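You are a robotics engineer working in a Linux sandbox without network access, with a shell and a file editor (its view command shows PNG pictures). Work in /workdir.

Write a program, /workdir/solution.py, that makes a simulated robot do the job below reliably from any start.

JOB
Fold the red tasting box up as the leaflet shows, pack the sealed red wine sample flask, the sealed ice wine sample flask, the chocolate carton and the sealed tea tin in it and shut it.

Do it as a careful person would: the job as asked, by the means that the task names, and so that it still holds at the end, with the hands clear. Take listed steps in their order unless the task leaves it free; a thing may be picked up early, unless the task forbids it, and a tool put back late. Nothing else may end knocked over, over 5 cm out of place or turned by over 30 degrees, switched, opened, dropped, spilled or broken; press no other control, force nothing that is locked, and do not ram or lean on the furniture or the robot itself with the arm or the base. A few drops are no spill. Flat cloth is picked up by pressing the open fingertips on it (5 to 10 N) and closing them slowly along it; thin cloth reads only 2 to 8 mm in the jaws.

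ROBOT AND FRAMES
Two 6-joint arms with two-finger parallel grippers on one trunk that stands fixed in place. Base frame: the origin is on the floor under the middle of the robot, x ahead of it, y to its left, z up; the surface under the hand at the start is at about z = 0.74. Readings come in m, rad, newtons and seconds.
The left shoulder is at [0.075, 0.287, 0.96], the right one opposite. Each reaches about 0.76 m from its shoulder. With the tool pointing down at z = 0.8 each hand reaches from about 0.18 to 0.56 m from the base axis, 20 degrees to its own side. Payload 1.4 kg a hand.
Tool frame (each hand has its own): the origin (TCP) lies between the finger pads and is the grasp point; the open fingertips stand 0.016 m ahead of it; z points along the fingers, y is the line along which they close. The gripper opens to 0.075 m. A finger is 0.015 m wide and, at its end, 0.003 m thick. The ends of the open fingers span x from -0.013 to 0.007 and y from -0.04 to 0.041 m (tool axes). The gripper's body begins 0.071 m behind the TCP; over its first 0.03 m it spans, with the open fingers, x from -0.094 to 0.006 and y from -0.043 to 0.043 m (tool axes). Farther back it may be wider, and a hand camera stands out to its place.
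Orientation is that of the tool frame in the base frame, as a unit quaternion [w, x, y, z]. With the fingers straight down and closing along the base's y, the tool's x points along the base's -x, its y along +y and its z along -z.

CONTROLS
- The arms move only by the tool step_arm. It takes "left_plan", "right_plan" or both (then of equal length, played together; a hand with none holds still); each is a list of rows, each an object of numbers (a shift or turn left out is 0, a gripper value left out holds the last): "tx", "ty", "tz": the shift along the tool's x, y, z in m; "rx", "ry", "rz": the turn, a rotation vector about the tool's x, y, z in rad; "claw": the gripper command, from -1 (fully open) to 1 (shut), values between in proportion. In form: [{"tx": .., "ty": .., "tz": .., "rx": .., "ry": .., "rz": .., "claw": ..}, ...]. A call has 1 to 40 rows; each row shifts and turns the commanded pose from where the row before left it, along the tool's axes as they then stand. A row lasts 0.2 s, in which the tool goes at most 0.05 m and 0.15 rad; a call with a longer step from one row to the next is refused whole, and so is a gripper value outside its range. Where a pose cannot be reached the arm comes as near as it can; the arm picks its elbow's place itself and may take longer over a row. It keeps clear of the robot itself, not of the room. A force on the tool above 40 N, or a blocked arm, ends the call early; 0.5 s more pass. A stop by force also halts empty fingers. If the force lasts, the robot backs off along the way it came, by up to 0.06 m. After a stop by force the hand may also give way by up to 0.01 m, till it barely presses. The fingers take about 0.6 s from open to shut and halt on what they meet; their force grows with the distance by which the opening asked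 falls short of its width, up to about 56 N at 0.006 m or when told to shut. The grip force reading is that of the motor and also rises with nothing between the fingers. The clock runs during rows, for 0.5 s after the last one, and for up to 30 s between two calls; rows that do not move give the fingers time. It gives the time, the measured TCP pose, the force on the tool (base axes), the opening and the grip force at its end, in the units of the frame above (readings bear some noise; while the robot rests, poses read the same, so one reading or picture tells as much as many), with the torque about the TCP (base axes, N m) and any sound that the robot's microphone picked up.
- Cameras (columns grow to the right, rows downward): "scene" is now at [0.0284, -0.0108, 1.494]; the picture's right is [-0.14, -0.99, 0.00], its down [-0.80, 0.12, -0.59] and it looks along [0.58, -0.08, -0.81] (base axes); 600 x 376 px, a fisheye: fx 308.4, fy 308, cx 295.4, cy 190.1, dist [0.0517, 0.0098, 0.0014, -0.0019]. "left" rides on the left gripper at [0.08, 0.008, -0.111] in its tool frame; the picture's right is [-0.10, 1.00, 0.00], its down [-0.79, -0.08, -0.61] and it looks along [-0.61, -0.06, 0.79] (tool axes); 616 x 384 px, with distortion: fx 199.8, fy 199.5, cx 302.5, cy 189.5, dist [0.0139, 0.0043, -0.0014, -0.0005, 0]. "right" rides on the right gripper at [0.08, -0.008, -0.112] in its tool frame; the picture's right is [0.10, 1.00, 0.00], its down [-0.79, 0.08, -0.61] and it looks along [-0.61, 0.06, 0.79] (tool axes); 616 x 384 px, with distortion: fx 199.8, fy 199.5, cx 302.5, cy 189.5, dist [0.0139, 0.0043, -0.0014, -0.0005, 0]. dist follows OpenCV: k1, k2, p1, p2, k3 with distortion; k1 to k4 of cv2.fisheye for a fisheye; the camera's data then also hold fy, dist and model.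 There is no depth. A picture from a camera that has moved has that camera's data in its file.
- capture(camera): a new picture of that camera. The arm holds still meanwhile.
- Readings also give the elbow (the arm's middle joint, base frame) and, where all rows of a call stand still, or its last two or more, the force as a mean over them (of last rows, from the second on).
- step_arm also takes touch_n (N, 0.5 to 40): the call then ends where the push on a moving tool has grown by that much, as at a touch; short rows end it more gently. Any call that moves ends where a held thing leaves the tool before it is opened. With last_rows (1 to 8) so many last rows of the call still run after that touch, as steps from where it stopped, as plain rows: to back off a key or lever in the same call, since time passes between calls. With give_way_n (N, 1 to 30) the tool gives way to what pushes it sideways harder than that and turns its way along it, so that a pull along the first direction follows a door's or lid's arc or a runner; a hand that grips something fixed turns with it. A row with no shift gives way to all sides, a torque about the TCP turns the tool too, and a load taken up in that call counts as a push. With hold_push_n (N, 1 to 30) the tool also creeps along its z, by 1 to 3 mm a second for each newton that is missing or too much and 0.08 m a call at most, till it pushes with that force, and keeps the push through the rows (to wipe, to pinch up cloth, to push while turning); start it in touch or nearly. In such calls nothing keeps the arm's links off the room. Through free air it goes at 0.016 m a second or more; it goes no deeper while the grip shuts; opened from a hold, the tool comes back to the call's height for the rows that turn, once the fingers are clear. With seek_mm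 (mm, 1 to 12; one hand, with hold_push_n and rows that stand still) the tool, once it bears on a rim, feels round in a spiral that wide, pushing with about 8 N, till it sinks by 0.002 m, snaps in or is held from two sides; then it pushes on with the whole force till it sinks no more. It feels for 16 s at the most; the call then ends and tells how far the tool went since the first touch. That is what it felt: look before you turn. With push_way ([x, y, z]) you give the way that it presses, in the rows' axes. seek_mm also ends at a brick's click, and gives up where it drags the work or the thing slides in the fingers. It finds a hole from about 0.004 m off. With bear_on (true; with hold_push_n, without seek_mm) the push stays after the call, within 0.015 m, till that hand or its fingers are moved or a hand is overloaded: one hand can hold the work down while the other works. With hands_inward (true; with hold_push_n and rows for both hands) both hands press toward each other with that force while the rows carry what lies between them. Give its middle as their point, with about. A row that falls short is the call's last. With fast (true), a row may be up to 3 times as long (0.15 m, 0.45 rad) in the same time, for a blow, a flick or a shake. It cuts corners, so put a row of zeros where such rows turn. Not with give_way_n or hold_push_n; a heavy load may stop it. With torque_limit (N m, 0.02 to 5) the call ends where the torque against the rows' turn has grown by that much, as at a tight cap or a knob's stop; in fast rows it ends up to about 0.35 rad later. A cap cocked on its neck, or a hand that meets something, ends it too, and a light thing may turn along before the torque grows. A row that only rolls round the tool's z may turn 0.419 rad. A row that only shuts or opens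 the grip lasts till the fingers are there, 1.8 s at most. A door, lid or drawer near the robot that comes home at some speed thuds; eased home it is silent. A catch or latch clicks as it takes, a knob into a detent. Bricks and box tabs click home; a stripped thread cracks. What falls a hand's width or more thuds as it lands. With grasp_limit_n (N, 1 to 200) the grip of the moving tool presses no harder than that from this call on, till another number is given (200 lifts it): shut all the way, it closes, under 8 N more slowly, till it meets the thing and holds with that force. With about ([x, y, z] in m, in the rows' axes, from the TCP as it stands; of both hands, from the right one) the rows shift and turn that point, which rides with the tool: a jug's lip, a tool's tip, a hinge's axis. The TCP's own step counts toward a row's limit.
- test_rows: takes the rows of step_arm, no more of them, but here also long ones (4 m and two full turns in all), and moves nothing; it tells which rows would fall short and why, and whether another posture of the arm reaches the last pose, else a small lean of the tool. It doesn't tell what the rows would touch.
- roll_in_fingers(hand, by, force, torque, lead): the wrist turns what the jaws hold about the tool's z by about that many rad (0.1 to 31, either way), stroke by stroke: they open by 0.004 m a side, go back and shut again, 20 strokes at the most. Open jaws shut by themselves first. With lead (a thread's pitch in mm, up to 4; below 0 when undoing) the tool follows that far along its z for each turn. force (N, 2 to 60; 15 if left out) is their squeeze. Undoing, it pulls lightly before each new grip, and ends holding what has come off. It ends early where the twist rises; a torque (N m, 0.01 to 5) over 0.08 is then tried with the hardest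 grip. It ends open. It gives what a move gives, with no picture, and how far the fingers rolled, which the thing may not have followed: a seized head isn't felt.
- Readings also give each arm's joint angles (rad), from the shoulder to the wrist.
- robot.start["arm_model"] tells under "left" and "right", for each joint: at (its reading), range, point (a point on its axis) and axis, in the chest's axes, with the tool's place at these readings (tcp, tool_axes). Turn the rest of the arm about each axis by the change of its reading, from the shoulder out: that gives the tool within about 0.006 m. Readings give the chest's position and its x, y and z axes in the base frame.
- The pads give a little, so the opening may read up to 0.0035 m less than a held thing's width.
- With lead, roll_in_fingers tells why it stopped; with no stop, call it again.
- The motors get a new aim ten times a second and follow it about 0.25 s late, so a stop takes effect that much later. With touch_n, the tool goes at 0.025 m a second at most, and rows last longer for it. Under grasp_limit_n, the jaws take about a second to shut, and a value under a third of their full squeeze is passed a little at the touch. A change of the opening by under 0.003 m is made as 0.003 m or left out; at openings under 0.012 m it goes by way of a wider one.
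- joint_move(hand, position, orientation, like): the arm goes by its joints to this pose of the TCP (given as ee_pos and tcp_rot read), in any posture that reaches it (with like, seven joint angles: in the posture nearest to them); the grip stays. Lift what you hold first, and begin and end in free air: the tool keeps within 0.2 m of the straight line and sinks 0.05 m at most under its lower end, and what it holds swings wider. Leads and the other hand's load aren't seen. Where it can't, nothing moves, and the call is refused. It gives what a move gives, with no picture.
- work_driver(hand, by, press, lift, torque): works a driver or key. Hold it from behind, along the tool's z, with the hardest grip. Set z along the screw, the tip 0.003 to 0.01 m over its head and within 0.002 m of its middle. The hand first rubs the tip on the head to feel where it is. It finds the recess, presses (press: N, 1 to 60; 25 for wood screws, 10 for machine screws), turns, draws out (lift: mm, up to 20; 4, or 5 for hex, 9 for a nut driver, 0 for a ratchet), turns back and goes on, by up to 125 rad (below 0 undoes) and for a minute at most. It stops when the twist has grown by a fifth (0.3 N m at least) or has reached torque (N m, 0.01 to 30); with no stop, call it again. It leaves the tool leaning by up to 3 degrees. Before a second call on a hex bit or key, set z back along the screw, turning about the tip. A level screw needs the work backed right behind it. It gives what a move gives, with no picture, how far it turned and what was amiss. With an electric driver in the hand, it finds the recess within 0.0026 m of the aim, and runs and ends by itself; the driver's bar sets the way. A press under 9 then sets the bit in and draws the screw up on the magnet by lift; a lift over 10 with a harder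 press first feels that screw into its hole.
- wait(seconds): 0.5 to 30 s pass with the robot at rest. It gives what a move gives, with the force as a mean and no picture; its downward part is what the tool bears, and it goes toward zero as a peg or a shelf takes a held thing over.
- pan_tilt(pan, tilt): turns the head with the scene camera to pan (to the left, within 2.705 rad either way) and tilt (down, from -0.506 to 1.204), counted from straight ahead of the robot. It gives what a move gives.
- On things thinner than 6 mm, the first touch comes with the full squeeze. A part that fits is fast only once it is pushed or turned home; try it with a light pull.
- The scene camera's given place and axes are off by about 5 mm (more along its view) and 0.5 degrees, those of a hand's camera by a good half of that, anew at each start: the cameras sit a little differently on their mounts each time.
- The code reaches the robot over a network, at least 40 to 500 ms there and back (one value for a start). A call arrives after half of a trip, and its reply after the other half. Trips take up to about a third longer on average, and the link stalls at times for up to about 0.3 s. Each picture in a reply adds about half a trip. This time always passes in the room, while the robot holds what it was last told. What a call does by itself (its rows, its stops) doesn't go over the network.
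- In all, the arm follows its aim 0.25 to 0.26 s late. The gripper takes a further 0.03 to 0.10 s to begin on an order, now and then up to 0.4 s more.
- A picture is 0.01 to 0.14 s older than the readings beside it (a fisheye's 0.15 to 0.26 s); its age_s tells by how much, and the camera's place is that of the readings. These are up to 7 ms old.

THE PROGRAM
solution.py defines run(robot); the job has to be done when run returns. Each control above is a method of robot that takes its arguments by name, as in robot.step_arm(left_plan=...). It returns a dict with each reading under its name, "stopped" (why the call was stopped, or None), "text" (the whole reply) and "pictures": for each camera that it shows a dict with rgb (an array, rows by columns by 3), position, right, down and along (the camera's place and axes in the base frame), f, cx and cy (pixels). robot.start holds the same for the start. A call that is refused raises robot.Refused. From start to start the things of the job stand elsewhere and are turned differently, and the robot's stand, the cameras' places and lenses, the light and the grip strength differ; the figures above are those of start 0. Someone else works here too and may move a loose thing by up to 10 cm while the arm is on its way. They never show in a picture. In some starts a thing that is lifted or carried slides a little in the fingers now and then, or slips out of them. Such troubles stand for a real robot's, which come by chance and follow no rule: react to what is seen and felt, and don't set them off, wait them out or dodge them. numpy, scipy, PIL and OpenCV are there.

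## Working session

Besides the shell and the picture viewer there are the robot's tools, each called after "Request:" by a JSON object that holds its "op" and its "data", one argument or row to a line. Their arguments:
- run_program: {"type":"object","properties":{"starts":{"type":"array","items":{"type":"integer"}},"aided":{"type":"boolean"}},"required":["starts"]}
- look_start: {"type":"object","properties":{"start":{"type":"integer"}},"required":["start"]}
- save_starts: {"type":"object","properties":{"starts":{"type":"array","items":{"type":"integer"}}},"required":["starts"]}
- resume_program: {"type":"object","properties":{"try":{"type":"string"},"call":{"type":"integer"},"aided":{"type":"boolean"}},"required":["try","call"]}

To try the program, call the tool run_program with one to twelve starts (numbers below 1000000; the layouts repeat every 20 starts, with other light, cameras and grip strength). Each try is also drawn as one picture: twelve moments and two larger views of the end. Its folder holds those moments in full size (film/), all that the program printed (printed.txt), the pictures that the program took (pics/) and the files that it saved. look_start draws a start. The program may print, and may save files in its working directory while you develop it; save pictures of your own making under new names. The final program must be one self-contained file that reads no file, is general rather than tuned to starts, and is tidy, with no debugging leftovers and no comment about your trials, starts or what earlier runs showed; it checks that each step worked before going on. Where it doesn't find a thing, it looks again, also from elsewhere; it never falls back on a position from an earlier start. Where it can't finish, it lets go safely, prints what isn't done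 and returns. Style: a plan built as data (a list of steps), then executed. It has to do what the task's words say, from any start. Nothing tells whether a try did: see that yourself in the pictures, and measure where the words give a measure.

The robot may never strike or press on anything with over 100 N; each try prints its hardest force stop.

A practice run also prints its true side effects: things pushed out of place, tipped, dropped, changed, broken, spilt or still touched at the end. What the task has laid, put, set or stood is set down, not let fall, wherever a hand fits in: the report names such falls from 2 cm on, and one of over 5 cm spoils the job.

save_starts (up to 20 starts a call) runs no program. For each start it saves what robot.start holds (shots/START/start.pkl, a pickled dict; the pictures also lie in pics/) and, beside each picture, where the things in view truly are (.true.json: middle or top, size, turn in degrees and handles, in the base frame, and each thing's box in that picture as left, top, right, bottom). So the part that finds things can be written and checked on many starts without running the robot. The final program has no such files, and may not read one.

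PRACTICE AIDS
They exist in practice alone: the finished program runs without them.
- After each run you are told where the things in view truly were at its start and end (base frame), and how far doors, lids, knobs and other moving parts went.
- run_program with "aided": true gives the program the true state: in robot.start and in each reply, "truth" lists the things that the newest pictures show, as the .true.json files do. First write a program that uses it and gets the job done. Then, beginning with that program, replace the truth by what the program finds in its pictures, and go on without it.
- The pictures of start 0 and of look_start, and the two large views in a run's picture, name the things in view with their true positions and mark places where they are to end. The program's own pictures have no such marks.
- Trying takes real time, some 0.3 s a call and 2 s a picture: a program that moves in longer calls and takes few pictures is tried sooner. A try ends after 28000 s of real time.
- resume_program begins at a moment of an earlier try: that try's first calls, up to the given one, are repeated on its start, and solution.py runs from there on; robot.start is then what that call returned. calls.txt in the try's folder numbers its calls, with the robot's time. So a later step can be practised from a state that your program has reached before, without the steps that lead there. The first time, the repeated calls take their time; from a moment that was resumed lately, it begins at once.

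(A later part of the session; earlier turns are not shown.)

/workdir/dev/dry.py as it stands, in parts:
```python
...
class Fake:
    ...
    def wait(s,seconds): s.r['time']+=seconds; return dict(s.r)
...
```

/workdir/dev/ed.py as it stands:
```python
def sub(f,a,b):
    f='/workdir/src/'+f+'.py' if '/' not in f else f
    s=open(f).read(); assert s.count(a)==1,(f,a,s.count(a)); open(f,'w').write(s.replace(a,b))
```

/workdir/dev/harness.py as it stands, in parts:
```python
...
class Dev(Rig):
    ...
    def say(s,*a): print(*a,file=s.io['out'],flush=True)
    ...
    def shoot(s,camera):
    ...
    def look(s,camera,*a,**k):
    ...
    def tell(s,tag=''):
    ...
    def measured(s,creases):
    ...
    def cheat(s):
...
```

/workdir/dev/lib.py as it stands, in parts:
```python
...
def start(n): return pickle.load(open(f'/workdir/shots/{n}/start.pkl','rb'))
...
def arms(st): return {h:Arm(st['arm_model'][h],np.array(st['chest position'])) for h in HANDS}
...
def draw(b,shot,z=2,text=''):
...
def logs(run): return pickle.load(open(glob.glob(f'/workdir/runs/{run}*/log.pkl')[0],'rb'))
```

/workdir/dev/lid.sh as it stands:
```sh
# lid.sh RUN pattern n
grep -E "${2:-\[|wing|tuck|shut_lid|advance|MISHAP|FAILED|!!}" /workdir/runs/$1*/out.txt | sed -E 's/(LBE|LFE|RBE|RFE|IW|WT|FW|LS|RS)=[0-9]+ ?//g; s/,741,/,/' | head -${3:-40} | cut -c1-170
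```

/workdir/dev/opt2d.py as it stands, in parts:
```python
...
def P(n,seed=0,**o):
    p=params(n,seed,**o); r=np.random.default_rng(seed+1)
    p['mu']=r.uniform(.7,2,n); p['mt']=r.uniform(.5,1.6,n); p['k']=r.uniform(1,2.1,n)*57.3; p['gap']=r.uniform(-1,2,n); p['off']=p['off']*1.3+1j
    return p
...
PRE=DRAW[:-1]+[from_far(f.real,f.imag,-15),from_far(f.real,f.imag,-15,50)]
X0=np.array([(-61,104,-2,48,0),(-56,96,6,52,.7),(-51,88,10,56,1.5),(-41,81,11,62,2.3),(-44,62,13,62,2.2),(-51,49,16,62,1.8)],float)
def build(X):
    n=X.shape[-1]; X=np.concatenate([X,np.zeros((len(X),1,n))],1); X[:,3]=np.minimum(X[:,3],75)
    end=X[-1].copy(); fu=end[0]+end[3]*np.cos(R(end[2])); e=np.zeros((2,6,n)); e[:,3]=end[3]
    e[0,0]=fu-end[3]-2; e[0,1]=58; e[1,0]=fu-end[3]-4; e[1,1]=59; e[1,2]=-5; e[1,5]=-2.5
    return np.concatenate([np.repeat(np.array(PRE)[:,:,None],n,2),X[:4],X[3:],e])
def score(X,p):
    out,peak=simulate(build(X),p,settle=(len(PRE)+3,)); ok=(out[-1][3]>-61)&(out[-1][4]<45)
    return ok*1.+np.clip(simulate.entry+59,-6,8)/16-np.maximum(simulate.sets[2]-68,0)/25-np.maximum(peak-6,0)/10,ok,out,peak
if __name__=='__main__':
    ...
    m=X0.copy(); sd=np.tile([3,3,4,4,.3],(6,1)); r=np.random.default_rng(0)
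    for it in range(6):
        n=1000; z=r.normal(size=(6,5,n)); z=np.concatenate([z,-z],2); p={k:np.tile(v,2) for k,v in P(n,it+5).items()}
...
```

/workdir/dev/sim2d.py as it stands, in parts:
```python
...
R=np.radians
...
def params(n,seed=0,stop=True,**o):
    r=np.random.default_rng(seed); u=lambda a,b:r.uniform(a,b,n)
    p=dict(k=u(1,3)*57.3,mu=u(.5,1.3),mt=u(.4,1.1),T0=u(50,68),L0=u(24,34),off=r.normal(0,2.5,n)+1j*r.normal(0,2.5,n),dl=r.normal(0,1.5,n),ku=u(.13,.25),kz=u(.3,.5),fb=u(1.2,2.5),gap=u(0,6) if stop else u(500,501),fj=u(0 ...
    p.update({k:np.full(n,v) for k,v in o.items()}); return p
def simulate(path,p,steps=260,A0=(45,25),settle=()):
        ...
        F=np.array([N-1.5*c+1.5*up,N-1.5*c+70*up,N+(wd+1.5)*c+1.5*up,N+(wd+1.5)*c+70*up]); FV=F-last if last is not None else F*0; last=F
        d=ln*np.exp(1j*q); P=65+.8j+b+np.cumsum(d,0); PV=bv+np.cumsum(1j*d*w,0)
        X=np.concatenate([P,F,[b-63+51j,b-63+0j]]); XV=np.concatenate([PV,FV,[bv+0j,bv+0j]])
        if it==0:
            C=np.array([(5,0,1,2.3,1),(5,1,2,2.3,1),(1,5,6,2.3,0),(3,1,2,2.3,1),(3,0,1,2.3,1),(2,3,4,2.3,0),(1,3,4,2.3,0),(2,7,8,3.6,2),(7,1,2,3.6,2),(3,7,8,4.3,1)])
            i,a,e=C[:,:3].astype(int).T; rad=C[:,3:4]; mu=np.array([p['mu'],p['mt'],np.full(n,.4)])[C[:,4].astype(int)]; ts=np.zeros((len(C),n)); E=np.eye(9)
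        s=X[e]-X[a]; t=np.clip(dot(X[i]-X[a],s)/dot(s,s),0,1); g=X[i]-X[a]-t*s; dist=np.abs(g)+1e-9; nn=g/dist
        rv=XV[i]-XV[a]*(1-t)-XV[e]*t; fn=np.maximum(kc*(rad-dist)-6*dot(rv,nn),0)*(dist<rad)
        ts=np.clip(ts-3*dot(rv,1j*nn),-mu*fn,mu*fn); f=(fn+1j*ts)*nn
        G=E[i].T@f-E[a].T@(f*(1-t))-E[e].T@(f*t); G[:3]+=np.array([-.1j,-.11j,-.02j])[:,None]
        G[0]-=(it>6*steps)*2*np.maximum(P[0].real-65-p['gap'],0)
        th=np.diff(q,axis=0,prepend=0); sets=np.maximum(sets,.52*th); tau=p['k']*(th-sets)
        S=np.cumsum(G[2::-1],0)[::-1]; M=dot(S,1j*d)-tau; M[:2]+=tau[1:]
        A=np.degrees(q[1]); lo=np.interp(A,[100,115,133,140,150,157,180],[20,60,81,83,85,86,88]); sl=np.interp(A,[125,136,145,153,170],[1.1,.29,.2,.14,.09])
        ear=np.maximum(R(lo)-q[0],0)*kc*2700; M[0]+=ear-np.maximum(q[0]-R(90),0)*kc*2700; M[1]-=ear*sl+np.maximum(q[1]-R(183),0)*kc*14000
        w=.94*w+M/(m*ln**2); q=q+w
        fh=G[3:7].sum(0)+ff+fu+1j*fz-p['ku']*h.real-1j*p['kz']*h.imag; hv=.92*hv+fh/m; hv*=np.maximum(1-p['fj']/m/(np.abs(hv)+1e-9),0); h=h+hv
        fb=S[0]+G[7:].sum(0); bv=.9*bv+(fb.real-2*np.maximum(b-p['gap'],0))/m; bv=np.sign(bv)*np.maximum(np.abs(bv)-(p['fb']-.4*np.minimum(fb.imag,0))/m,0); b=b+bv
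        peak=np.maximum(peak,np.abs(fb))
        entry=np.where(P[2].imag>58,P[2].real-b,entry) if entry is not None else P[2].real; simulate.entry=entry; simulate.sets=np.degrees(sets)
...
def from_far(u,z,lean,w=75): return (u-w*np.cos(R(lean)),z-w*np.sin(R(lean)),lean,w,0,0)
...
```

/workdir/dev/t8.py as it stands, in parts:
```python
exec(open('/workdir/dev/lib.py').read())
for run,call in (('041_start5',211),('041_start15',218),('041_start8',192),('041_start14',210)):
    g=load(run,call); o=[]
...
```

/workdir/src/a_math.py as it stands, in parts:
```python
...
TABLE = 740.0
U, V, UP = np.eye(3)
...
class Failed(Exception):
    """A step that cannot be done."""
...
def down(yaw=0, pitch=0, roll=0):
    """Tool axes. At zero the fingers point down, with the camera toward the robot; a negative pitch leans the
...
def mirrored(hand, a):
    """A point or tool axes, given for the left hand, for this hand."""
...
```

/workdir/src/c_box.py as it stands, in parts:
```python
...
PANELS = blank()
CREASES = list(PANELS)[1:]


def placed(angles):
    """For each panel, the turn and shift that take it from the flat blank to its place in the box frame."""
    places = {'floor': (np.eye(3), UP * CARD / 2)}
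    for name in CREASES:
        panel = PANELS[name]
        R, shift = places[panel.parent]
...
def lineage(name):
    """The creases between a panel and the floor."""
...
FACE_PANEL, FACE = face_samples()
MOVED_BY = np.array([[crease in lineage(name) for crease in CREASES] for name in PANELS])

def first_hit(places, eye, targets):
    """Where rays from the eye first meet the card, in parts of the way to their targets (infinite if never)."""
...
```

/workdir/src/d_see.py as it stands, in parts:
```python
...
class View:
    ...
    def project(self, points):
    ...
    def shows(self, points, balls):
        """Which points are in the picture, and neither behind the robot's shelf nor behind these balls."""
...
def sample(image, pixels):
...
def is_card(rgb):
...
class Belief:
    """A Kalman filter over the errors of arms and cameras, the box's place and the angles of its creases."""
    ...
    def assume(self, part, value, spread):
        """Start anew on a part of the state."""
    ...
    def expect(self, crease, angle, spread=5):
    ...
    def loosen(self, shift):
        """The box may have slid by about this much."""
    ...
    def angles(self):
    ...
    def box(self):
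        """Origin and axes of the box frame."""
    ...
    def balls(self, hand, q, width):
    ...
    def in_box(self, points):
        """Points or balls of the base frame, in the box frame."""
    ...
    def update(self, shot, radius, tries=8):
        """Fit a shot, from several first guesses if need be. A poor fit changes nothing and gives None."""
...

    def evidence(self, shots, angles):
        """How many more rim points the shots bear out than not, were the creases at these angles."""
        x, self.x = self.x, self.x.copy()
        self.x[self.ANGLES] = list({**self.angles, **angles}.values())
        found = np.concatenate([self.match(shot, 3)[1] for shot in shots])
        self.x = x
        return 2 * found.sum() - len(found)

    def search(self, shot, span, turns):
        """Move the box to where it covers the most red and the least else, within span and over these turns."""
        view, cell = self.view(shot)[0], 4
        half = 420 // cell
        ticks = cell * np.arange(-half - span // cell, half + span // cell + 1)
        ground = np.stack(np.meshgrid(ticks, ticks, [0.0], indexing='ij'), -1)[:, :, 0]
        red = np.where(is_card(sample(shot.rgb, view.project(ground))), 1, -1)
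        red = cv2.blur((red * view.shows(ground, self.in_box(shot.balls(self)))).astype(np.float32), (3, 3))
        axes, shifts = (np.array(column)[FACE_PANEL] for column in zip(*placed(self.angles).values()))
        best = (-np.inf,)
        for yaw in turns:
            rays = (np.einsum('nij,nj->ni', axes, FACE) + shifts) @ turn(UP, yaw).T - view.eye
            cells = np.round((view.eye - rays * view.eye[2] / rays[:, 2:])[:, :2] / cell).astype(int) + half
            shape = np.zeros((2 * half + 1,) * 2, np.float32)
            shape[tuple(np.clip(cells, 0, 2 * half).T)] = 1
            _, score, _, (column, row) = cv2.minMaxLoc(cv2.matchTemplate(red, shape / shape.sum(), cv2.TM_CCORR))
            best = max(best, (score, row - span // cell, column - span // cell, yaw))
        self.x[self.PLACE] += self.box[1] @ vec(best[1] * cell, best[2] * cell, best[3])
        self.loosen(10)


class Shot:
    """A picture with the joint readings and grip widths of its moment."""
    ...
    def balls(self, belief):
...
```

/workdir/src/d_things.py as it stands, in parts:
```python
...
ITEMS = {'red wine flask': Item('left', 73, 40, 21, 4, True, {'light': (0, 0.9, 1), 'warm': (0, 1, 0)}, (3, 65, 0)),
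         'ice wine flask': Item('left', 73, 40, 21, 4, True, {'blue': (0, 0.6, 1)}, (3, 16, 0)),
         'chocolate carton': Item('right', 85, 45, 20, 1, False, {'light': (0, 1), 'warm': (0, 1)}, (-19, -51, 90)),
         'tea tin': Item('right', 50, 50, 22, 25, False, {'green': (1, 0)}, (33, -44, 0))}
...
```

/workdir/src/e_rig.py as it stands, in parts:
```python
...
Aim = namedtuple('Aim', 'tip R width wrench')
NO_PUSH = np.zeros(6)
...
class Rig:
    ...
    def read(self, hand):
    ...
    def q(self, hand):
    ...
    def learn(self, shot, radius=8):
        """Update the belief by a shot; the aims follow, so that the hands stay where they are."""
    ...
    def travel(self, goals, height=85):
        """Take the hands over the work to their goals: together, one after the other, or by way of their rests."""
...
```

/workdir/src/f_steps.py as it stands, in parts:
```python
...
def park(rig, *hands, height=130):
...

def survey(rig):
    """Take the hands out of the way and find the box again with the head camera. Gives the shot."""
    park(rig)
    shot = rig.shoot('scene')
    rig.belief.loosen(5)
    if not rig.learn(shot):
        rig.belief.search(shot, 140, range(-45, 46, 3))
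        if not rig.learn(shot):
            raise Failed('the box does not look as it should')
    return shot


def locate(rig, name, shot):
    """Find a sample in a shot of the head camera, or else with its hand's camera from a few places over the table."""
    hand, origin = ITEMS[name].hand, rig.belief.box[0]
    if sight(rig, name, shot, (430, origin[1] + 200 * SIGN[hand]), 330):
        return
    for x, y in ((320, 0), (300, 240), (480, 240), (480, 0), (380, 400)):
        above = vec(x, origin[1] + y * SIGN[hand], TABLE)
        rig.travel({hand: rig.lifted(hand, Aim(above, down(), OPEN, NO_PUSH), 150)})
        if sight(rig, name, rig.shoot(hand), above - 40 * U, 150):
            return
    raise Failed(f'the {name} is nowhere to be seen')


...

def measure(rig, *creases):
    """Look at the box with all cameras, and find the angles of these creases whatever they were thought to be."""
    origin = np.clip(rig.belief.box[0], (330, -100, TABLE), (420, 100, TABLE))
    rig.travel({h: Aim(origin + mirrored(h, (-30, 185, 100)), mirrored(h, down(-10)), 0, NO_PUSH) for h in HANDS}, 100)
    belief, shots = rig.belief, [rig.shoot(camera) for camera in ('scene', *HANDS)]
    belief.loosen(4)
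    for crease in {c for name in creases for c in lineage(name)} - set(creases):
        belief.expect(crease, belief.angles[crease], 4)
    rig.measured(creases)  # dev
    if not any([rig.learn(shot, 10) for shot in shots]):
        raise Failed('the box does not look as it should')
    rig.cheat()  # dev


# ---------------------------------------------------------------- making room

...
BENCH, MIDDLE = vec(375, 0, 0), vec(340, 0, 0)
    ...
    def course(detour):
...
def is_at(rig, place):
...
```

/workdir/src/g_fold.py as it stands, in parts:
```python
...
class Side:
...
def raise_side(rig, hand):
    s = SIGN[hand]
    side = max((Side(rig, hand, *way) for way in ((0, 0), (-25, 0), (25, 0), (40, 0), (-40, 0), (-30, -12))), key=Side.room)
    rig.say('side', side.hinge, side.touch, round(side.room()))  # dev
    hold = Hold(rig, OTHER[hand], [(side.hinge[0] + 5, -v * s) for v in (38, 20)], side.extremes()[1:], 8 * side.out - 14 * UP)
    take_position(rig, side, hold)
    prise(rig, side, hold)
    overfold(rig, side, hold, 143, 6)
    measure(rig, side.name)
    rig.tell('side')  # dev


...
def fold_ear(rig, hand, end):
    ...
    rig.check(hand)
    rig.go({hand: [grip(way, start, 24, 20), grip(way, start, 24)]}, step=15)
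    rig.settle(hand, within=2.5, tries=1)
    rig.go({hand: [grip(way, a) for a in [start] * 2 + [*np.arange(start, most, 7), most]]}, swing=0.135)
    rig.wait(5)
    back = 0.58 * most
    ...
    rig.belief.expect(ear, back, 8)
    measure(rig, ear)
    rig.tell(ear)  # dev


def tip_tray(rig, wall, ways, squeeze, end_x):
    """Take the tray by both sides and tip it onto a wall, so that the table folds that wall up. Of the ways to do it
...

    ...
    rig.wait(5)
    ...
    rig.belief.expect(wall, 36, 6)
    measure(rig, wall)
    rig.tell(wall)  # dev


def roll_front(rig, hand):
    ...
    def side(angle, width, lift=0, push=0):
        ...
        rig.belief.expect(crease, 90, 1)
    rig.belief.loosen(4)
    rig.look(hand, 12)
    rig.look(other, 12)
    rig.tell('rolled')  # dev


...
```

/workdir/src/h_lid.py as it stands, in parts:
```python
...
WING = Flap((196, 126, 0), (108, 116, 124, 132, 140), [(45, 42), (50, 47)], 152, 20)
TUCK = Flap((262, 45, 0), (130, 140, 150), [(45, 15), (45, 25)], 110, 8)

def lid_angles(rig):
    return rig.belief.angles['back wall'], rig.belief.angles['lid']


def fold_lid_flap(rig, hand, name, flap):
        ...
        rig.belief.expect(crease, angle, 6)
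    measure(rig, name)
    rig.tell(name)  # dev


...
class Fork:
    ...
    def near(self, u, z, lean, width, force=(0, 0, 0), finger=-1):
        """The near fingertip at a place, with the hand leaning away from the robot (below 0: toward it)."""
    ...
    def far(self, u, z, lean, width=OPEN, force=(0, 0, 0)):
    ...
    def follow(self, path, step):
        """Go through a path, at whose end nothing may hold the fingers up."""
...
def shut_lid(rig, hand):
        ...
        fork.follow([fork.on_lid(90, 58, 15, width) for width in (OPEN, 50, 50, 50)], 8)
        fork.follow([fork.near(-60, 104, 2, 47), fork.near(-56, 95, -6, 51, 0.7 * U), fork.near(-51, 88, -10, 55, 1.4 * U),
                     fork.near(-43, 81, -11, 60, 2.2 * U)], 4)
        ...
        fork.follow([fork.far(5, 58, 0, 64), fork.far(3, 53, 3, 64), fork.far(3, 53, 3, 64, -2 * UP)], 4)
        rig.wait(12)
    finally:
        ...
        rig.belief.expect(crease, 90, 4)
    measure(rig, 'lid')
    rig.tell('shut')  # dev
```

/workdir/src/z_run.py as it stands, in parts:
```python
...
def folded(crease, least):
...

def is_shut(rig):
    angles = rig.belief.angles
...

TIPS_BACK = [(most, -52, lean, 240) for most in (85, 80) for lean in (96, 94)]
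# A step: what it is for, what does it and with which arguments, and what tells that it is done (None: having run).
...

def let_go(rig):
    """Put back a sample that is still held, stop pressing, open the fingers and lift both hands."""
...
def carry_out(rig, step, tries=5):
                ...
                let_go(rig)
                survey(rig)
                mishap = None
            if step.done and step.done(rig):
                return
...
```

Request:
{"op": "resume_program", "data": {
  "try": "045_start5",
  "call": 375,
  "aided": true
}}

```text
start 5: the program ran to its end; ended at 820 s after 11 calls; force stops 0; side effects: none; picture: runs/046_start5/film.png
truly, at the start (base frame, m): red tasting box middle [0.437, 0.126, 0.741], turned -83.0 degrees; sealed red wine sample flask middle [0.378, 0.318, 0.75], turned -91.0 degrees; red tasting box inside top [0.438, 0.126, 0.742], turned -83.0 degrees; sealed ice wine sample flask middle [0.594, 0.33, 0.75], turned -123.0 degrees; chocolate carton middle [0.279, -0.176, 0.75], turned -161.0 degrees; sealed tea tin middle [0.574, -0.07, 0.751], turned -41.0 degrees; red tasting box left front ear middle [0.33, 0.245, 0.741], turned to -0.0 degrees (shut 90.0, open 0.0); red tasting box right front ear middle [0.362, -0.016, 0.741], turned to -0.0 degrees (shut 90.0, open 0.0); red tasting box left side middle [0.421, 0.257, 0.741], turned to 0.0 degrees (shut 90.0, open 0.0); red tasting box wall top middle [0.319, 0.111, 0.741], turned to -0.0 degrees (shut 90.0, open 0.0); red tasting box front wall middle [0.347, 0.115, 0.741], turned to -0.0 degrees (shut 90.0, open 0.0); red tasting box inner wall middle [0.291, 0.108, 0.741], turned to -0.0 degrees (shut 90.0, open 0.0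); red tasting box right side middle [0.453, -0.005, 0.741], turned to 0.0 degrees (shut 90.0, open 0.0); red tasting box left back ear middle [0.51, 0.268, 0.741], turned to 0.0 degrees (shut 90.0, open 0.0); red tasting box back wall middle [0.527, 0.137, 0.741], turned to -0.0 degrees (shut 90.0, open 0.0); red tasting box right back ear middle [0.542, 0.006, 0.741], turned to 0.0 degrees (shut 90.0, open 0.0)
truly, at the end (base frame, m): red tasting box lid middle [0.351, 0.0, 0.794], turned to 91.3 degrees (shut 90.0, open 0.0); red tasting box wall top middle [0.282, 0.001, 0.793], turned to 92.3 degrees (shut 90.0, open 0.0); red tasting box lid flap middle [0.289, 0.001, 0.773], turned to 88.4 degrees (shut 90.0, open 0.0); red tasting box inner wall middle [0.285, 0.001, 0.767], turned to 86.9 degrees (shut 90.0, open 0.0); red tasting box front wall middle [0.28, 0.001, 0.767], turned to 89.5 degrees (shut 90.0, open 0.0); red tasting box left front ear middle [0.283, 0.078, 0.767], turned to 89.6 degrees (shut 90.0, open 0.0); red tasting box left lid wing middle [0.348, 0.103, 0.774], turned to 89.9 degrees (shut 90.0, open 0.0); red tasting box left side middle [0.346, 0.106, 0.767], turned to 89.4 degrees (shut 90.0, open 0.0); red tasting box right side middle [0.344, -0.106, 0.767], turned to 89.4 degrees (shut 90.0, open 0.0); red tasting box right lid wing middle [0.346, -0.103, 0.774], turned to 89.5 degrees (shut 90.0, open 0.0); red tasting box back wall middle [0.411, -0.001, 0.767], turned to 87.6 degrees (shut 90.0, open 0.0); red tasting box right front ear middle [0.282, -0.076, 0.767], turned to 89.6 degrees (shut 90.0, open 0.0)
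truly, parts that move: red tasting box left front ear turns from 90 (shut) to 0 (open) degrees: -0 at the start, -0 to 89.6 on the way, 89.6 at the end; red tasting box right front ear turns from 90 (shut) to 0 (open) degrees: -0 at the start, -0 to 89.6 on the way, 89.6 at the end; red tasting box left side turns from 90 (shut) to 0 (open) degrees: 0 at the start, 0 to 90.1 on the way, 89.4 at the end; red tasting box wall top turns from 90 (shut) to 0 (open) degrees: -0 at the start, -0 to 92.3 on the way, 92.3 at the end; red tasting box front wall turns from 90 (shut) to 0 (open) degrees: -0 at the start, -0 to 89.5 on the way, 89.5 at the end; red tasting box inner wall turns from 90 (shut) to 0 (open) degrees: -0 at the start, -0 to 86.9 on the way, 86.9 at the end; red tasting box right side turns from 90 (shut) to 0 (open) degrees: 0 at the start, 0 to 89.5 on the way, 89.4 at the end; red tasting box left back ear turns from 90 (shut) to 0 (open) degrees: 0 at the start, 0 to 90 on the way, 89.3 at the end
```

```bash
cd /workdir; sh dev/lid.sh 046 "." 26; python3 dev/pics.py 046 2 1.4 : raw
```

```text
#375 start l -12,6,74 e 17,-4,20 F -4,4,12 w63 | 
#378 main r -60,-176,37 e 0,-1,-3 F 2,0,-1 w75 | BW=85.5 .5 .9 L=69.0 .4 LW=90.0 .4 RW=89.6 T=120.0 .3 B345,0,-1,0
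T red tasting box [345.   0. 741.] None
T ine sample flask [348.  66. 752.] None
T sting box inside [346.   0. 742.] None
T ine sample flask [341.  16. 752.] None
T chocolate carton [323. -49. 752.] None
T sealed tea tin [373. -48. 753.] None
T  tasting box lid [359.   0. 819.] 69.0
T ing box lid flap [305.   0. 823.] 120.0
T ing box wall top [283.   1. 793.] 92.3
T g box inner wall [285.   1. 767.] 86.9
T g box front wall [280.   1. 767.] 89.5
T ox left lid wing [348. 103. 803.] 90.0
T ng box back wall [412.  -1. 767.] 85.5
T g box right side [ 344. -106.  767.] 89.4
T x right lid wing [ 346. -103.  803.] 89.5
T ng box left side [346. 106. 767.] 89.4
#380 main l -27,9,59 e 7,-1,4 F 1,0,3 w75 | BW=90.5 .5 .9 L=86.2 .4 LW=89.9 .4 RW=89.5 T=93.6 .3 B345,0,0,0
#383 main l -28,10,76 e -1,0,-2 F 0,1,0 w75 | .5 .9 L=91.3 .6 .4 LW=89.9 .4 RW=89.5 T=88.4 .3 B345,0,0,0
#385 main l -31,10,66 e 1,0,0 F 1,1,1 w75 | .5 .9 L=91.3 .6 .4 LW=89.9 .4 RW=89.5 T=88.4 .3 B345,0,0,0
```

View /workdir/view/a.jpg

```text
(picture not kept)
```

```bash
cd /workdir; python3 - <<'EOF'
exec(open('dev/ed.py').read())
f='/workdir/dev/sim2d.py'
sub(f,"tau=p['k']*(th-sets)","tau=p['k']*(th-sets); tau[2]+=np.maximum(th[2]-R(120),0)*kc*2000")
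sub(f,"G[0]-=(it>6*steps)*2*np","G[0]-=np.clip(it/steps-5,0,1)**2*2*np")
sub(f,"b=b+bv","b=b+bv*(it>7*steps)")
f='/workdir/dev/opt2d.py'
sub(f,"p['mu']=r.uniform(.7,2,n); p['mt']=r.uniform(.5,1.6,n)","p['mu']=r.uniform(.7,1.5,n); p['mt']=r.uniform(.3,1.1,n)")
EOF
cat > /tmp/s3.py <<'EOF'
import sys; sys.path.insert(0,'/workdir/dev')
from opt2d import *
path=PRE+[(-60,104,-2,47,0,0),(-56,95,6,51,.7,0),(-51,88,10,55,1.4,0),(-43,81,11,60,2.2,0),(-43,81,11,60,2.2,0),(-47,62,15,60,1.9,0),(-55,52,17,64,1.2,0),from_far(5,58,0,64),from_far(3,53,-3,64),from_far(3,53,-3,64)[:5]+(-2,)]
for mt in (.3,.45,.6,1):
    out,_=simulate(path,params(20,k=82,mt=mt,mu=1,T0=62,L0=30,gap=0,off=1j,ku=.15,kz=.43),settle=(len(PRE)+3,))
    print(mt); print(np.median(out[[len(PRE)-1,len(PRE)+3,len(PRE)+6,-1]],2))
EOF
python3 /tmp/s3.py
```

```text
0.3
[[ 89.9  56.6  62.5 -75.3  97.9   1.6   0.6   0.   -0.3]
 [ 88.4  63.3 109.3 -47.3  65.8  -1.3   2.3   0.   -0.2]
 [ 89.2  75.3  96.8 -57.8  40.8  -1.    0.3   0.   -0. ]
 [ 89.7  92.8  82.8 -59.5   2.5   1.2  -2.5   0.   -0.5]]
0.45
[[ 89.9  56.5  62.5 -75.3  98.1   1.9   0.7   0.   -0.3]
 [ 88.3  63.4 109.2 -47.4  65.7  -1.4   2.4   0.   -0.2]
 [ 89.1  78.6  93.6 -59.5  34.   -1.6   0.    0.   -0.4]
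 [ 89.8  92.8  82.8 -59.5   2.5   1.4  -2.6   0.   -0.5]]
0.6
[[ 89.9  56.4  62.5 -75.2  98.4   2.    0.7   0.   -0.3]
 [ 88.3  63.5 109.1 -47.5  65.6  -1.4   2.4   0.   -0.2]
 [ 89.1  78.8  93.6 -59.5  33.6  -1.6  -0.    0.   -0.4]
 [ 89.8  92.9  82.7 -59.5   2.4   1.3  -2.6   0.   -0.5]]
1
[[ 89.9  56.3  62.5 -75.1  98.5   1.9   0.9   0.   -0.3]
 [ 88.3  63.4 109.2 -47.3  65.8  -1.2   2.4   0.   -0.2]
 [ 89.1  78.7  93.6 -59.5  33.7  -1.6  -0.1   0.   -0.4]
 [ 89.7  92.9  82.7 -59.5   2.4   0.8  -2.7   0.   -0.5]]
```

```bash
cd /workdir; python3 - <<'EOF'
exec(open('dev/ed.py').read())
f='/workdir/dev/sim2d.py'
sub(f,"ts=np.clip(ts-3*","ts=np.clip(ts*(1-p['cr']*(it>7*steps))-3*")
sub(f,"fj=u(0,.7))","fj=u(0,.7),cr=u(0,1)**2*.2)")
f='/workdir/dev/opt2d.py'
sub(f,"[(-61,104,-2,48,0),(-56,96,6,52,.7),(-51,88,10,56,1.5),(-41,81,11,62,2.3),(-44,62,13,62,2.2),(-51,49,16,62,1.8)]","[(-60,104,-2,47,0),(-56,95,6,46,.6),(-51,86,12,45,1.2),(-44,79,16,44,1.8),(-50,62,17,48,1.5),(-54,53,15,54,1.0)]")
sub(f,"e[:,3]=end[3]\n    e[0,0]=fu-end[3]-2; e[0,1]=58; e[1,0]=fu-end[3]-4","e[:,3]=75\n    e[0,0]=fu-75-2; e[0,1]=58; e[1,0]=fu-75-4")
sub(f,"-np.maximum(peak-6,0)/10","-np.maximum(out[:,2].max(0)-114,0)/12")
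sub(f,"range(6)","range(9)")
sub('/tmp/s3.py',"for mt in (.3,.45,.6,1)","for mt in (.05,.1,.2,.4)")
sub('/tmp/s3.py',"mt=mt,","mt=1,cr=mt,")
EOF
python3 /tmp/s3.py; python3 dev/opt2d.py | tail -29
```

```text
0.05
[[ 89.9  56.3  62.5 -75.1  98.5   1.8   0.9   0.   -0.3]
 [ 88.4  63.2 109.4 -47.2  66.   -1.1   2.3   0.   -0.2]
 [ 89.2  74.8  97.5 -57.5  41.7  -0.8   0.3   0.   -0. ]
 [ 89.7  92.8  82.8 -59.5   2.6   0.7  -2.6   0.   -0.5]]
0.1
[[ 89.9  56.3  62.5 -75.1  98.5   1.8   0.9   0.   -0.3]
 [ 88.4  63.1 109.5 -47.1  66.3  -1.1   2.2   0.   -0.2]
 [ 89.4  72.4 100.2 -56.   45.9  -0.    0.5   0.   -0.1]
 [ 89.7  92.7  82.8 -59.5   2.7   1.1  -2.5   0.   -0.5]]
0.2
[[ 89.9  56.3  62.5 -75.1  98.5   1.8   0.9   0.   -0.3]
 [ 88.4  63.1 109.  -47.5  66.3  -1.4   2.2   0.   -0.2]
 [ 89.4  71.7 101.6 -54.8  47.4   1.    0.8   0.   -0.1]
 [ 89.7  92.8  82.8 -59.5   2.7   1.5  -2.5   0.   -0.5]]
0.4
[[ 89.9  56.3  62.5 -75.1  98.5   1.8   0.9   0.   -0.3]
 [ 88.4  64.1 106.7 -49.5  64.8  -2.5   2.4   0.   -0.2]
 [ 89.3  71.2 106.6 -50.6  48.2   4.4   0.9   0.   -0.1]
 [ 89.7  93.   82.6 -59.5   2.2   2.1  -2.8   0.   -0.5]]
ok 0.855 peak 6.6
[-81.9 -67.5 -53.2 -45.3]
0 0.911 0.791
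1 1.074 0.8825
2 1.167 0.936
3 1.187 0.9415
4 1.201 0.9355
5 1.2 0.937
6 1.216 0.9495
7 1.226 0.944
8 1.242 0.955
[[-64.9 108.    2.6  50.   -0.1]
 [-57.8  97.2  10.2  48.7   0.6]
 [-49.7  86.9  15.2  46.6   1.3]
 [-42.4  82.2  16.9  45.9   1.9]
 [-46.4  58.9  18.   49.6   1.5]
 [-53.   51.6  15.1  53.1   1. ]]
B=89[88,90] L=57[54,61] T=59[51,68] eu=-76[-80,-71] ez=100[90,110] hu=1[0,3] hz=1[0,2] box=0[-1,0] F=-0[-1,-0]
B=89[88,90] L=55[52,59] T=61[54,69] eu=-73[-78,-68] ez=103[97,111] hu=1[-0,2] hz=1[0,1] box=0[-1,0] F=-0[-1,-0]
B=89[87,90] L=57[53,62] T=76[69,85] eu=-67[-73,-62] ez=91[82,99] hu=-0[-2,2] hz=1[1,2] box=0[-1,0] F=-0[-1,-0]
B=88[87,89] L=59[55,65] T=94[84,102] eu=-57[-65,-51] ez=78[67,87] hu=-1[-6,2] hz=2[1,3] box=0[-1,0] F=-0[-0,-0]
B=88[87,89] L=60[55,68] T=108[95,116] eu=-47[-58,-40] ez=73[62,82] hu=-1[-8,2] hz=2[1,4] box=0[-1,0] F=-0[-0,-0]
B=88[87,89] L=60[55,67] T=109[98,119] eu=-46[-54,-39] ez=74[61,83] hu=-0[-4,2] hz=1[-0,2] box=0[-1,0] F=-0[-0,-0]
B=88[87,89] L=72[66,78] T=107[93,119] eu=-49[-59,-40] ez=51[38,60] hu=-2[-5,1] hz=3[1,5] box=0[-1,0] F=-0[-0,-0]
B=88[87,90] L=78[73,84] T=95[90,112] eu=-58[-60,-45] ez=36[27,46] hu=-1[-4,2] hz=3[1,5] box=0[-1,0] F=-0[-2,0]
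B=89[88,90] L=85[79,90] T=90[84,93] eu=-60[-60,-60] ez=22[11,35] hu=2[-1,9] hz=2[1,4] box=0[-2,0] F=-1[-2,-1]
B=89[88,90] L=93[87,95] T=82[80,87] eu=-60[-60,-59] ez=2[1,18] hu=2[-0,7] hz=-3[-5,3] box=0[-2,0] F=-1[-1,-0]
ok 0.9675 peak 5.3
[-70.6 -55.  -48.1 -41.3]
```

```bash
cd /workdir; python3 - <<'EOF'
exec(open('dev/ed.py').read())
s=open('src/d_see.py').read()
a=s.index('    def evidence'); b=s.index('    def search')
s=s[:a]+'''    def cover(self, shot, postures):
        """For each posture (angles of some creases), how much more red than else the box would cover in a shot."""
        view = self.view(shot)[0]
        points = SPACE[view.shows(SPACE, self.in_box(shot.balls(self)))]
        red = np.where(is_card(sample(shot.rgb, view.project(points)[None]))[0], 1, -1)
        return np.array([red @ np.isfinite(first_hit(placed({**self.angles, **posture}), view.eye, points))
                         for posture in postures])

'''+s[b:]
open('src/d_see.py','w').write(s)
sub('c_box',"MOVED_BY =","SPACE = np.mgrid[-180:290:17, -160:161:20, 0:200:19].reshape(3, -1).T.astype(float)\nMOVED_BY =")
EOF
cat > /tmp/s4.py <<'EOF'
exec(open('/workdir/dev/lib.py').read())
LP=[{'back wall': b, 'lid': l, 'tuck': 66 if b + l < 165 else 90} for b in range(30, 91, 6) for l in range(18, 91, 6) if b > 80 or b + l < 125]
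b=Belief(arms(start(5)))
def test(ls,x,tag):
    b.x=x.copy(); t=time.time(); S=[b.cover(Shot(*l['shot']),LP) for l in ls]; s=sum(S); o=np.argsort(-s)[:3]
    print(tag,[(*LP[i].values(),int(s[i])) for i in o],'shut',s[-1],'each',[tuple(LP[np.argmax(q)].values())[:2] for q in S],round(time.time()-t,1))
for r in ('044','045'):
    l=logs(r)[-1]; test([l],l['x'],r)
for r in ('042','043','041_start8','041_start5'):
    L=logs(r)
    for i,l in enumerate(L):
        if l.get('measure') and l['measure'][0] in ('lid','tuck'): test(L[i-2:i+1],l['xm'],(r,[round(l['A'][k][0]) for k in ('back wall','lid','tuck')]))
EOF
python3 /tmp/s4.py
```

```text
044 [(90, 42, 66, 944), (90, 36, 66, 939), (90, 48, 66, 938)] shut 919 each [(90, 42)] 0.6
045 [(90, 36, 66, 951), (90, 42, 66, 949), (90, 48, 66, 943)] shut 921 each [(90, 36)] 0.6
('042', [39, 27, 62]) [(42, 24, 66, 2769), (36, 30, 66, 2759), (48, 18, 66, 2740)] shut 669 each [(30, 36), (42, 24), (42, 24)] 1.1
('043', [45, 21, 102]) [(84, 84, 90, -344), (84, 90, 90, -345), (84, 54, 66, -348)] shut -355 each [(78, 42), (90, 90), (90, 42)] 1.1
('041_start8', [39, 19, 65]) [(36, 24, 66, 2873), (42, 18, 66, 2839), (30, 30, 66, 2837)] shut 667 each [(30, 30), (42, 18), (36, 24)] 1.1
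('041_start5', [39, 42, 61]) [(36, 24, 66, 2887), (42, 18, 66, 2869), (30, 30, 66, 2831)] shut 700 each [(30, 24), (42, 18), (36, 24)] 1.1
```

```bash
cd /workdir; python3 - <<'EOF'
exec(open('/workdir/dev/lib.py').read())
l=logs('045')[-1]; b=Belief(arms(start(5))); b.x=l['x']; sh=Shot(*l['shot']); print(b.place)
im=draw(b,sh,2)[100:560,380:860]; m=cv2.resize((is_card(sh.rgb)*255).astype(np.uint8),None,fx=2,fy=2)[100:560,380:860]
cv2.imwrite('/workdir/view/a.jpg',np.hstack([im,np.dstack([m]*3)]))
EOF
```

```text
[454.6    3.49   0.13]
```

```bash
cd /workdir; sed -i "s/l=logs(r)\[-1\]; test(\[l\],l\['x'\],r)/l=logs(r)[3]; test([l],l['x'],(r,l['shot'][0]))/" /tmp/s4.py; python3 /tmp/s4.py | head -2
cat > /tmp/s5.py <<'EOF'
exec(open('/workdir/dev/lib.py').read())
b=Belief(arms(start(5)))
def fit(ls,x,P,c,a=None):
    b.x,b.P=x.copy(),P.copy()
    if a is not None: b.expect(c,a,8)
    n=[b.update(Shot(*l['shot']),10) for l in ls]; n=[k for k in n if k]
    return (round(b.angles[c]),*np.sum([k[c] for k in n] or [(0,0)],0).tolist(),len(n))
for r in ('041_start8','041_start15'):
    L=logs(r); M=[i for i,l in enumerate(L) if l.get('measure')]
    for i,j in zip(M,M[1:]+[None]):
        l=L[i]; ls=L[i-2:i+1]; c=l['measure'][0]
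        o=f"{c} true {l['A'][c][0]:.0f} {fit(ls,l['xm'],l['Pm'],c)}"
        A=range(0,101,10); s=sum(b.cover(Shot(*q['shot']),[{c:a} for a in A]) for q in ls); o+=f" cov {(s-s.max())[[0,2,4,6,8,9]]}"
        if j:
            c=L[j]['measure'][0]; s=sum(b.cover(Shot(*q['shot']),[{c:a} for a in A]) for q in ls)
            a=L[j]['xm'][63+CREASES.index(c)]; o+=f" | MISSED {c} true {l['A'].get(c,[0])[0]:.0f} {fit(ls,l['xm'],l['Pm'],c,a)} cov {(s-s.max())[[0,2,4,6,8,9]]}"
        print(o)
EOF
python3 /tmp/s5.py
```

```text
('044', 'left') [(90, 48, 66, 538), (90, 54, 66, 508), (90, 42, 66, 506)] shut 302 each [(90, 48)] 0.4
('045', 'left') [(90, 48, 66, 554), (90, 42, 66, 526), (90, 54, 66, 516)] shut 307 each [(90, 48)] 0.4
right side true 82 (81, 91, 91, 3) cov [-446 -371 -253 -119    0  -43] | MISSED left side true 0 (4, 78, 65, 3) cov [   0 -105 -185 -321 -420 -456]
left side true 81 (81, 124, 114, 3) cov [-451 -349 -251 -134    0  -54] | MISSED left back ear true -1 (68, 48, 6, 3) cov [  0 -11 -14 -17 -31 -41]
left back ear true 86 (88, 45, 25, 3) cov [-50 -48 -42 -27  -8   0] | MISSED left front ear true -1 (49, 38, 4, 3) cov [  0  -6 -22 -42 -64 -67]
left front ear true 47 (47, 38, 33, 3) cov [-28 -15  -4 -11 -33 -36] | MISSED left front ear true 47 (73, 63, 11, 3) cov [-28 -15  -4 -11 -33 -36]
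left front ear true 86 (87, 40, 32, 3) cov [-70 -58 -44 -25  -3   0] | MISSED right back ear true -1 (72, 38, 6, 3) cov [ -1  -4  -7 -13 -28 -37]
right back ear true 88 (89, 43, 27, 3) cov [-51 -50 -40 -28 -10   0] | MISSED right front ear true -1 (30, 22, 2, 3) cov [  0  -4 -14 -32 -53 -54]
right front ear true 45 (46, 37, 22, 3) cov [-30 -16  -1 -10 -33 -33] | MISSED right front ear true 45 (73, 62, 8, 3) cov [-30 -16  -1 -10 -33 -33]
right front ear true 86 (86, 39, 33, 3) cov [-70 -56 -41 -22   0   0] | MISSED front wall true 1 (0, 72, 72, 3) cov [    0   -69  -252  -676 -1006 -1020]
front wall true 38 (38, 70, 66, 3) cov [-215 -142    0 -437 -854 -870] | MISSED back wall true -0 (0, 18, 18, 3) cov [    0  -555 -1000 -1449 -1347 -1630]
back wall true 35 (34, 24, 24, 3) cov [ -726  -204   -79  -664 -1326 -1828] | MISSED left wing true 1 (37, 67, 39, 3) cov [   0  -28  -61  -95 -127 -145]
left wing true 84 (83, 69, 69, 3) cov [-146 -120 -103  -80  -22    0] | MISSED right wing true 0 (99, 36, 26, 3) cov [   0  -20  -52  -89 -121 -140]
right wing true 87 (86, 36, 36, 3) cov [-137 -110 -100  -70  -15    0] | MISSED tuck true -1 (49, 80, 22, 3) cov [   0  -68 -152 -254 -391 -425]
tuck true 65 (66, 49, 47, 3) cov [-361 -296 -211  -85  -37  -84]
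right side true 82 (81, 61, 61, 3) cov [-371 -312 -208 -143    0  -19] | MISSED left side true 0 (103, 30, 24, 2) cov [   0  -67 -143 -343 -430 -436]
left side true 82 (82, 89, 80, 3) cov [-436 -338 -249 -136  -13    0] | MISSED left back ear true -1 (73, 47, 4, 3) cov [  0  -7 -10 -13 -27 -38]
left back ear true 88 (89, 46, 27, 3) cov [-52 -50 -41 -29 -11   0] | MISSED left front ear true -1 (45, 37, 3, 3) cov [ -4  -2 -12 -31 -52 -55]
left front ear true 44 (44, 28, 22, 3) cov [-20  -9  -1 -13 -35 -39] | MISSED left front ear true 44 (73, 62, 7, 3) cov [-20  -9  -1 -13 -35 -39]
left front ear true 86 (87, 39, 35, 3) cov [-72 -58 -43 -24  -3   0] | MISSED right back ear true -1 (81, 36, 5, 3) cov [  0  -5  -8 -15 -31 -41]
right back ear true 86 (87, 45, 26, 3) cov [-47 -45 -38 -25  -6   0] | MISSED right front ear true -1 (33, 20, 2, 3) cov [  0  -8 -16 -32 -53 -55]
right front ear true 47 (48, 37, 29, 3) cov [-28 -14  -4 -10 -31 -34] | MISSED right front ear true 47 (73, 62, 6, 3) cov [-28 -14  -4 -10 -31 -34]
right front ear true 87 (88, 39, 35, 3) cov [-66 -51 -41 -23  -2   0] | MISSED front wall true 1 (0, 72, 72, 3) cov [    0   -62  -246  -674  -992 -1004]
front wall true 38 (38, 70, 65, 3) cov [-224 -144    0 -440 -862 -874] | MISSED back wall true -0 (0, 19, 19, 3) cov [    0  -552 -1017 -1517 -1438 -1730]
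back wall true 32 (31, 22, 22, 3) cov [ -641  -142  -198  -812 -1424 -1926] | MISSED left wing true 0 (39, 68, 40, 3) cov [   0  -30  -60  -86 -116 -137]
left wing true 83 (82, 69, 69, 3) cov [-136 -117  -97  -65   -4    0] | MISSED right wing true 0 (97, 36, 21, 3) cov [   0  -30  -57  -89 -124 -139]
right wing true 86 (85, 36, 36, 3) cov [-132 -103  -90  -59   -1    0] | MISSED tuck true -1 (52, 67, 36, 3) cov [   0  -40 -107 -225 -374 -396]
tuck true 63 (63, 74, 66, 3) cov [-311 -256 -185    0 -100 -144]
```

```bash
cd /workdir; grep -n "measure(\|survey(" src/*.py; python3 - <<'EOF'
exec(open('dev/ed.py').read())
s=open('src/f_steps.py').read()
a=s.index('def survey(rig)'); b=s.index('def locate(')
s=s[:a]+'''def recognise(rig, shots, creases):
    """Fit the box to some shots, the head camera's first, whatever the angles of these creases were thought to be.
    Where it does not fit, search the table for it."""
    belief, place, fitted = rig.belief, rig.belief.place, False
    belief.loosen(4)
    for crease in {c for name in creases for c in lineage(name)}:
        belief.expect(crease, belief.angles[crease], 7 if crease in creases else 4)
    rig.measured(creases)  # dev
    for _ in range(3):
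        if not any([belief.revise(shots, POSTURES[crease]) for crease in creases]) and fitted:
            break
        fitted = 2 * sum(bool(rig.learn(shot, 10)) for shot in shots) > len(shots)
        if not fitted:
            rig.say('FAILED fit: searching')  # dev
            belief.search(shots[0], 140, range(-45, 46, 3))
    rig.cheat()  # dev
    rig.tell(','.join(creases))  # dev
    if not fitted:
        belief.assume(Belief.PLACE, place, 4)
        raise Failed('the box does not look as it should')


def survey(rig, creases=()):
    """Take the hands out of the way and find the box again with the head camera. Gives the shot."""
    park(rig)
    shot = rig.shoot('scene')
    recognise(rig, [shot], creases)
    return shot


def measure(rig, creases):
    """Look at the box with all cameras, for the angles of some creases."""
    origin = np.clip(rig.belief.box[0], (330, -100, TABLE), (420, 100, TABLE))
    rig.travel({h: Aim(origin + mirrored(h, (-30, 185, 100)), mirrored(h, down(-10)), 0, NO_PUSH) for h in HANDS}, 100)
    recognise(rig, [rig.shoot(camera) for camera in ('scene', *HANDS)], creases)


'''+s[b:]
a=s.index('def measure(rig, *creases)'); b=s.index('# ---------------------------------------------------------------- making room')
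s=s[:a]+s[b:]
open('src/f_steps.py','w').write(s)
sub('d_see',"    def search(",'''    def revise(self, shots, postures):
        """Take on the posture that covers the red best, if it is far from the present one. Tells whether it was."""
        angles = self.angles
        change = np.array([max(abs(angles[crease] - a) for crease, a in posture.items()) for posture in postures])
        best = np.argmax(sum(self.cover(shot, postures) for shot in shots) - 0.1 * change)
        if change[best] > 12:
            print('REVISED', postures[best], round(change[best]))  # dev
            for crease, angle in postures[best].items():
                self.expect(crease, angle, 7)
        return change[best] > 12

    def search(''')
sub('c_box',"CREASES = list(PANELS)[1:]\n",'''CREASES = list(PANELS)[1:]
# The angles at which each crease may be found; the lid's and the inner wall's together with those that carry them.
POSTURES = {crease: [{crease: angle} for angle in range(0, 97, 4)] for crease in CREASES}
POSTURES['lid'] = [{'back wall': back, 'lid': lid} for back in range(30, 91, 6) for lid in range(-6, 91, 6)
                   if back > 80 or back + lid < 125]
POSTURES['inner wall'] = [{'front wall': wall, 'wall top': roll, 'inner wall': roll}
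                          for wall in range(36, 91, 6) for roll in range(0, 91, 6)]
''')
sub('g_fold',"    measure(rig, side.name)\n    rig.tell('side')  # dev\n","")
sub('g_fold',"    measure(rig, ear)\n    rig.tell(ear)  # dev\n","")
sub('g_fold',"    measure(rig, wall)\n    rig.tell(wall)  # dev\n","")
sub('g_fold',"    rig.belief.loosen(4)\n    rig.look(hand, 12)\n    rig.look(other, 12)\n    rig.tell('rolled')  # dev\n","")
sub('h_lid',"    measure(rig, name)\n    rig.tell(name)  # dev\n","")
sub('h_lid',"    measure(rig, 'lid')\n    rig.tell('shut')  # dev\n","")
s=open('src/h_lid.py').read()
a=s.index("        fork.follow([fork.near(-60"); b=s.index("        rig.wait(12)")
s=s[:a]+'''        fork.follow([fork.near(u, z, lean, width, push * U) for u, z, lean, width, push in TUCKING], 5)
        fork.follow([fork.far(-3, 59, 0), fork.far(-5, 53, 3), fork.far(-5, 53, 3, force=-1.5 * UP)], 4)
'''+s[b:]
s=s.replace("\n\n\ndef lid_angles","""
# The way of the fingertip that pushes the tuck in and lowers it: u, z, the hand's lean, the grip's width, the push.
TUCKING = [(-63, 106, -1, 50, 0), (-57, 96, -10, 47, 0.6), (-50, 87, -15, 47, 1.2), (-44, 81, -16, 47, 1.7),
           (-47, 59, -17, 50, 1.3), (-53, 52, -14, 54, 0.9)]


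def lid_angles""")
open('src/h_lid.py','w').write(s)
s=open('src/z_run.py').read()
a=s.index("TIPS_BACK ="); b=s.index("def let_go")
s=s[:a]+'''# A step: what it is for, what does it and with which arguments, what tells that it is done (None: having run), and
# which creases are looked at afterward.
Step = namedtuple('Step', 'purpose act arguments done watch', defaults=((), None, ()))
PLAN = [
    Step('find the flat box', calibrate),
    Step('find the samples', locate_all),
    Step('choose where to fold the box', choose_bench),
    *(Step(f'set the {name} aside', set_aside, (name,), partial(is_aside, name=name))
      for name, item in ITEMS.items() if not item.flask),
    Step('fold the right side up', raise_side, ('right',), folded('right side', 72), ['right side']),
    Step('slide the box into place', slide_to_bench, (), lambda rig: is_at(rig, rig.course[-1])),
    Step('find the samples again', locate_all),
    *(Step(f'take the {name} out of the way', set_aside, (name,), partial(is_aside, name=name)) for name in ITEMS),
    Step('fold the left side up', raise_side, ('left',), folded('left side', 72), ['left side']),
    *(Step(f'fold the {h} {end} ear in', fold_ear, (h, end), folded(f'{h} {end} ear', 74), [f'{h} {end} ear'])
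      for h in HANDS for end in ('back', 'front')),
    Step('fold the front wall up', tip_tray, ('front wall', TIPS_FORWARD, 200, 380), folded('front wall', 28),
         ['front wall']),
    Step('roll the inner wall over the ears', roll_front, ('left',), is_rolled, ['inner wall']),
    Step('press the tabs home', press_tabs, ('left',), lambda rig: rig.clicks >= 2),
    Step('fold the back wall up', tip_tray, ('back wall', TIPS_BACK, 12, 345), folded('back wall', 26), ['back wall']),
    *(Step(f'pack the {name}', pack, (name,), partial(is_packed, name=name)) for name in ITEMS),
    Step('bring the tray to the middle', slide, ([MIDDLE],), partial(is_at, place=MIDDLE)),
    *(Step(f'fold the {h} wing in', fold_lid_flap, (h, f'{h} wing', WING), folded(f'{h} wing', 85.5),
           ['lid', f'{h} wing']) for h in HANDS),
    Step('fold the tuck in', fold_lid_flap, ('right', 'tuck', TUCK), folded('tuck', 52), ['lid', 'tuck']),
    Step('spread the sides', spread_sides),
    Step('shut the lid', shut_lid, ('left',), is_shut, ['lid', 'tuck'])]


'''+s[b:]
s=s.replace('''def is_shut(rig):''','''def is_rolled(rig):
    angles = rig.belief.angles
    return angles['front wall'] > 78 and angles['wall top'] + angles['inner wall'] > 160


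def is_shut(rig):''')
s=s.replace('''                survey(rig)
                mishap = None
''','''                survey(rig, step.watch)
                mishap = None
            if attempt and step.watch:
                measure(rig, step.watch)
''')
open('src/z_run.py','w').write(s)
sub('g_fold',"def tip_tray(","""TIPS_FORWARD = [(72, pitch, 86, 400) for pitch in (15, 22)]
TIPS_BACK = [(most, -52, lean, 240) for most in (85, 80) for lean in (96, 94)]


def tip_tray(""")
EOF
tail -8 dev/dry.py
```

```text
src/f_steps.py:61:def survey(rig):
src/f_steps.py:87:    shot = survey(rig)
src/f_steps.py:92:def measure(rig, *creases):
src/g_fold.py:122:    measure(rig, side.name)
src/g_fold.py:198:    measure(rig, ear)
src/g_fold.py:239:    measure(rig, wall)
src/h_lid.py:60:    measure(rig, name)
src/h_lid.py:144:    measure(rig, 'lid')
src/i_pack.py:80:    locate(rig, name, survey(rig))
src/i_pack.py:106:    locate(rig, name, survey(rig))
src/z_run.py:61:                survey(rig)
Dev.learn=lambda s,*a,**k:True
_pt=press_tabs
def press_tabs(g,h): _pt(g,h); g.clicks=2
PLAN[:]=[p._replace(act=press_tabs) if p.act is _pt else p for p in PLAN]
if __name__=='__main__':
  for n in sys.argv[1:] or [11]:
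    f=Fake(n); t0=f.r['time']; run(f)
    print(n,' ; '.join(l.strip() for l in open('out.txt') if any(k in l for k in ('MISHAP','File','course')))[-420:],'sim s',round(f.r['time']-t0))
```

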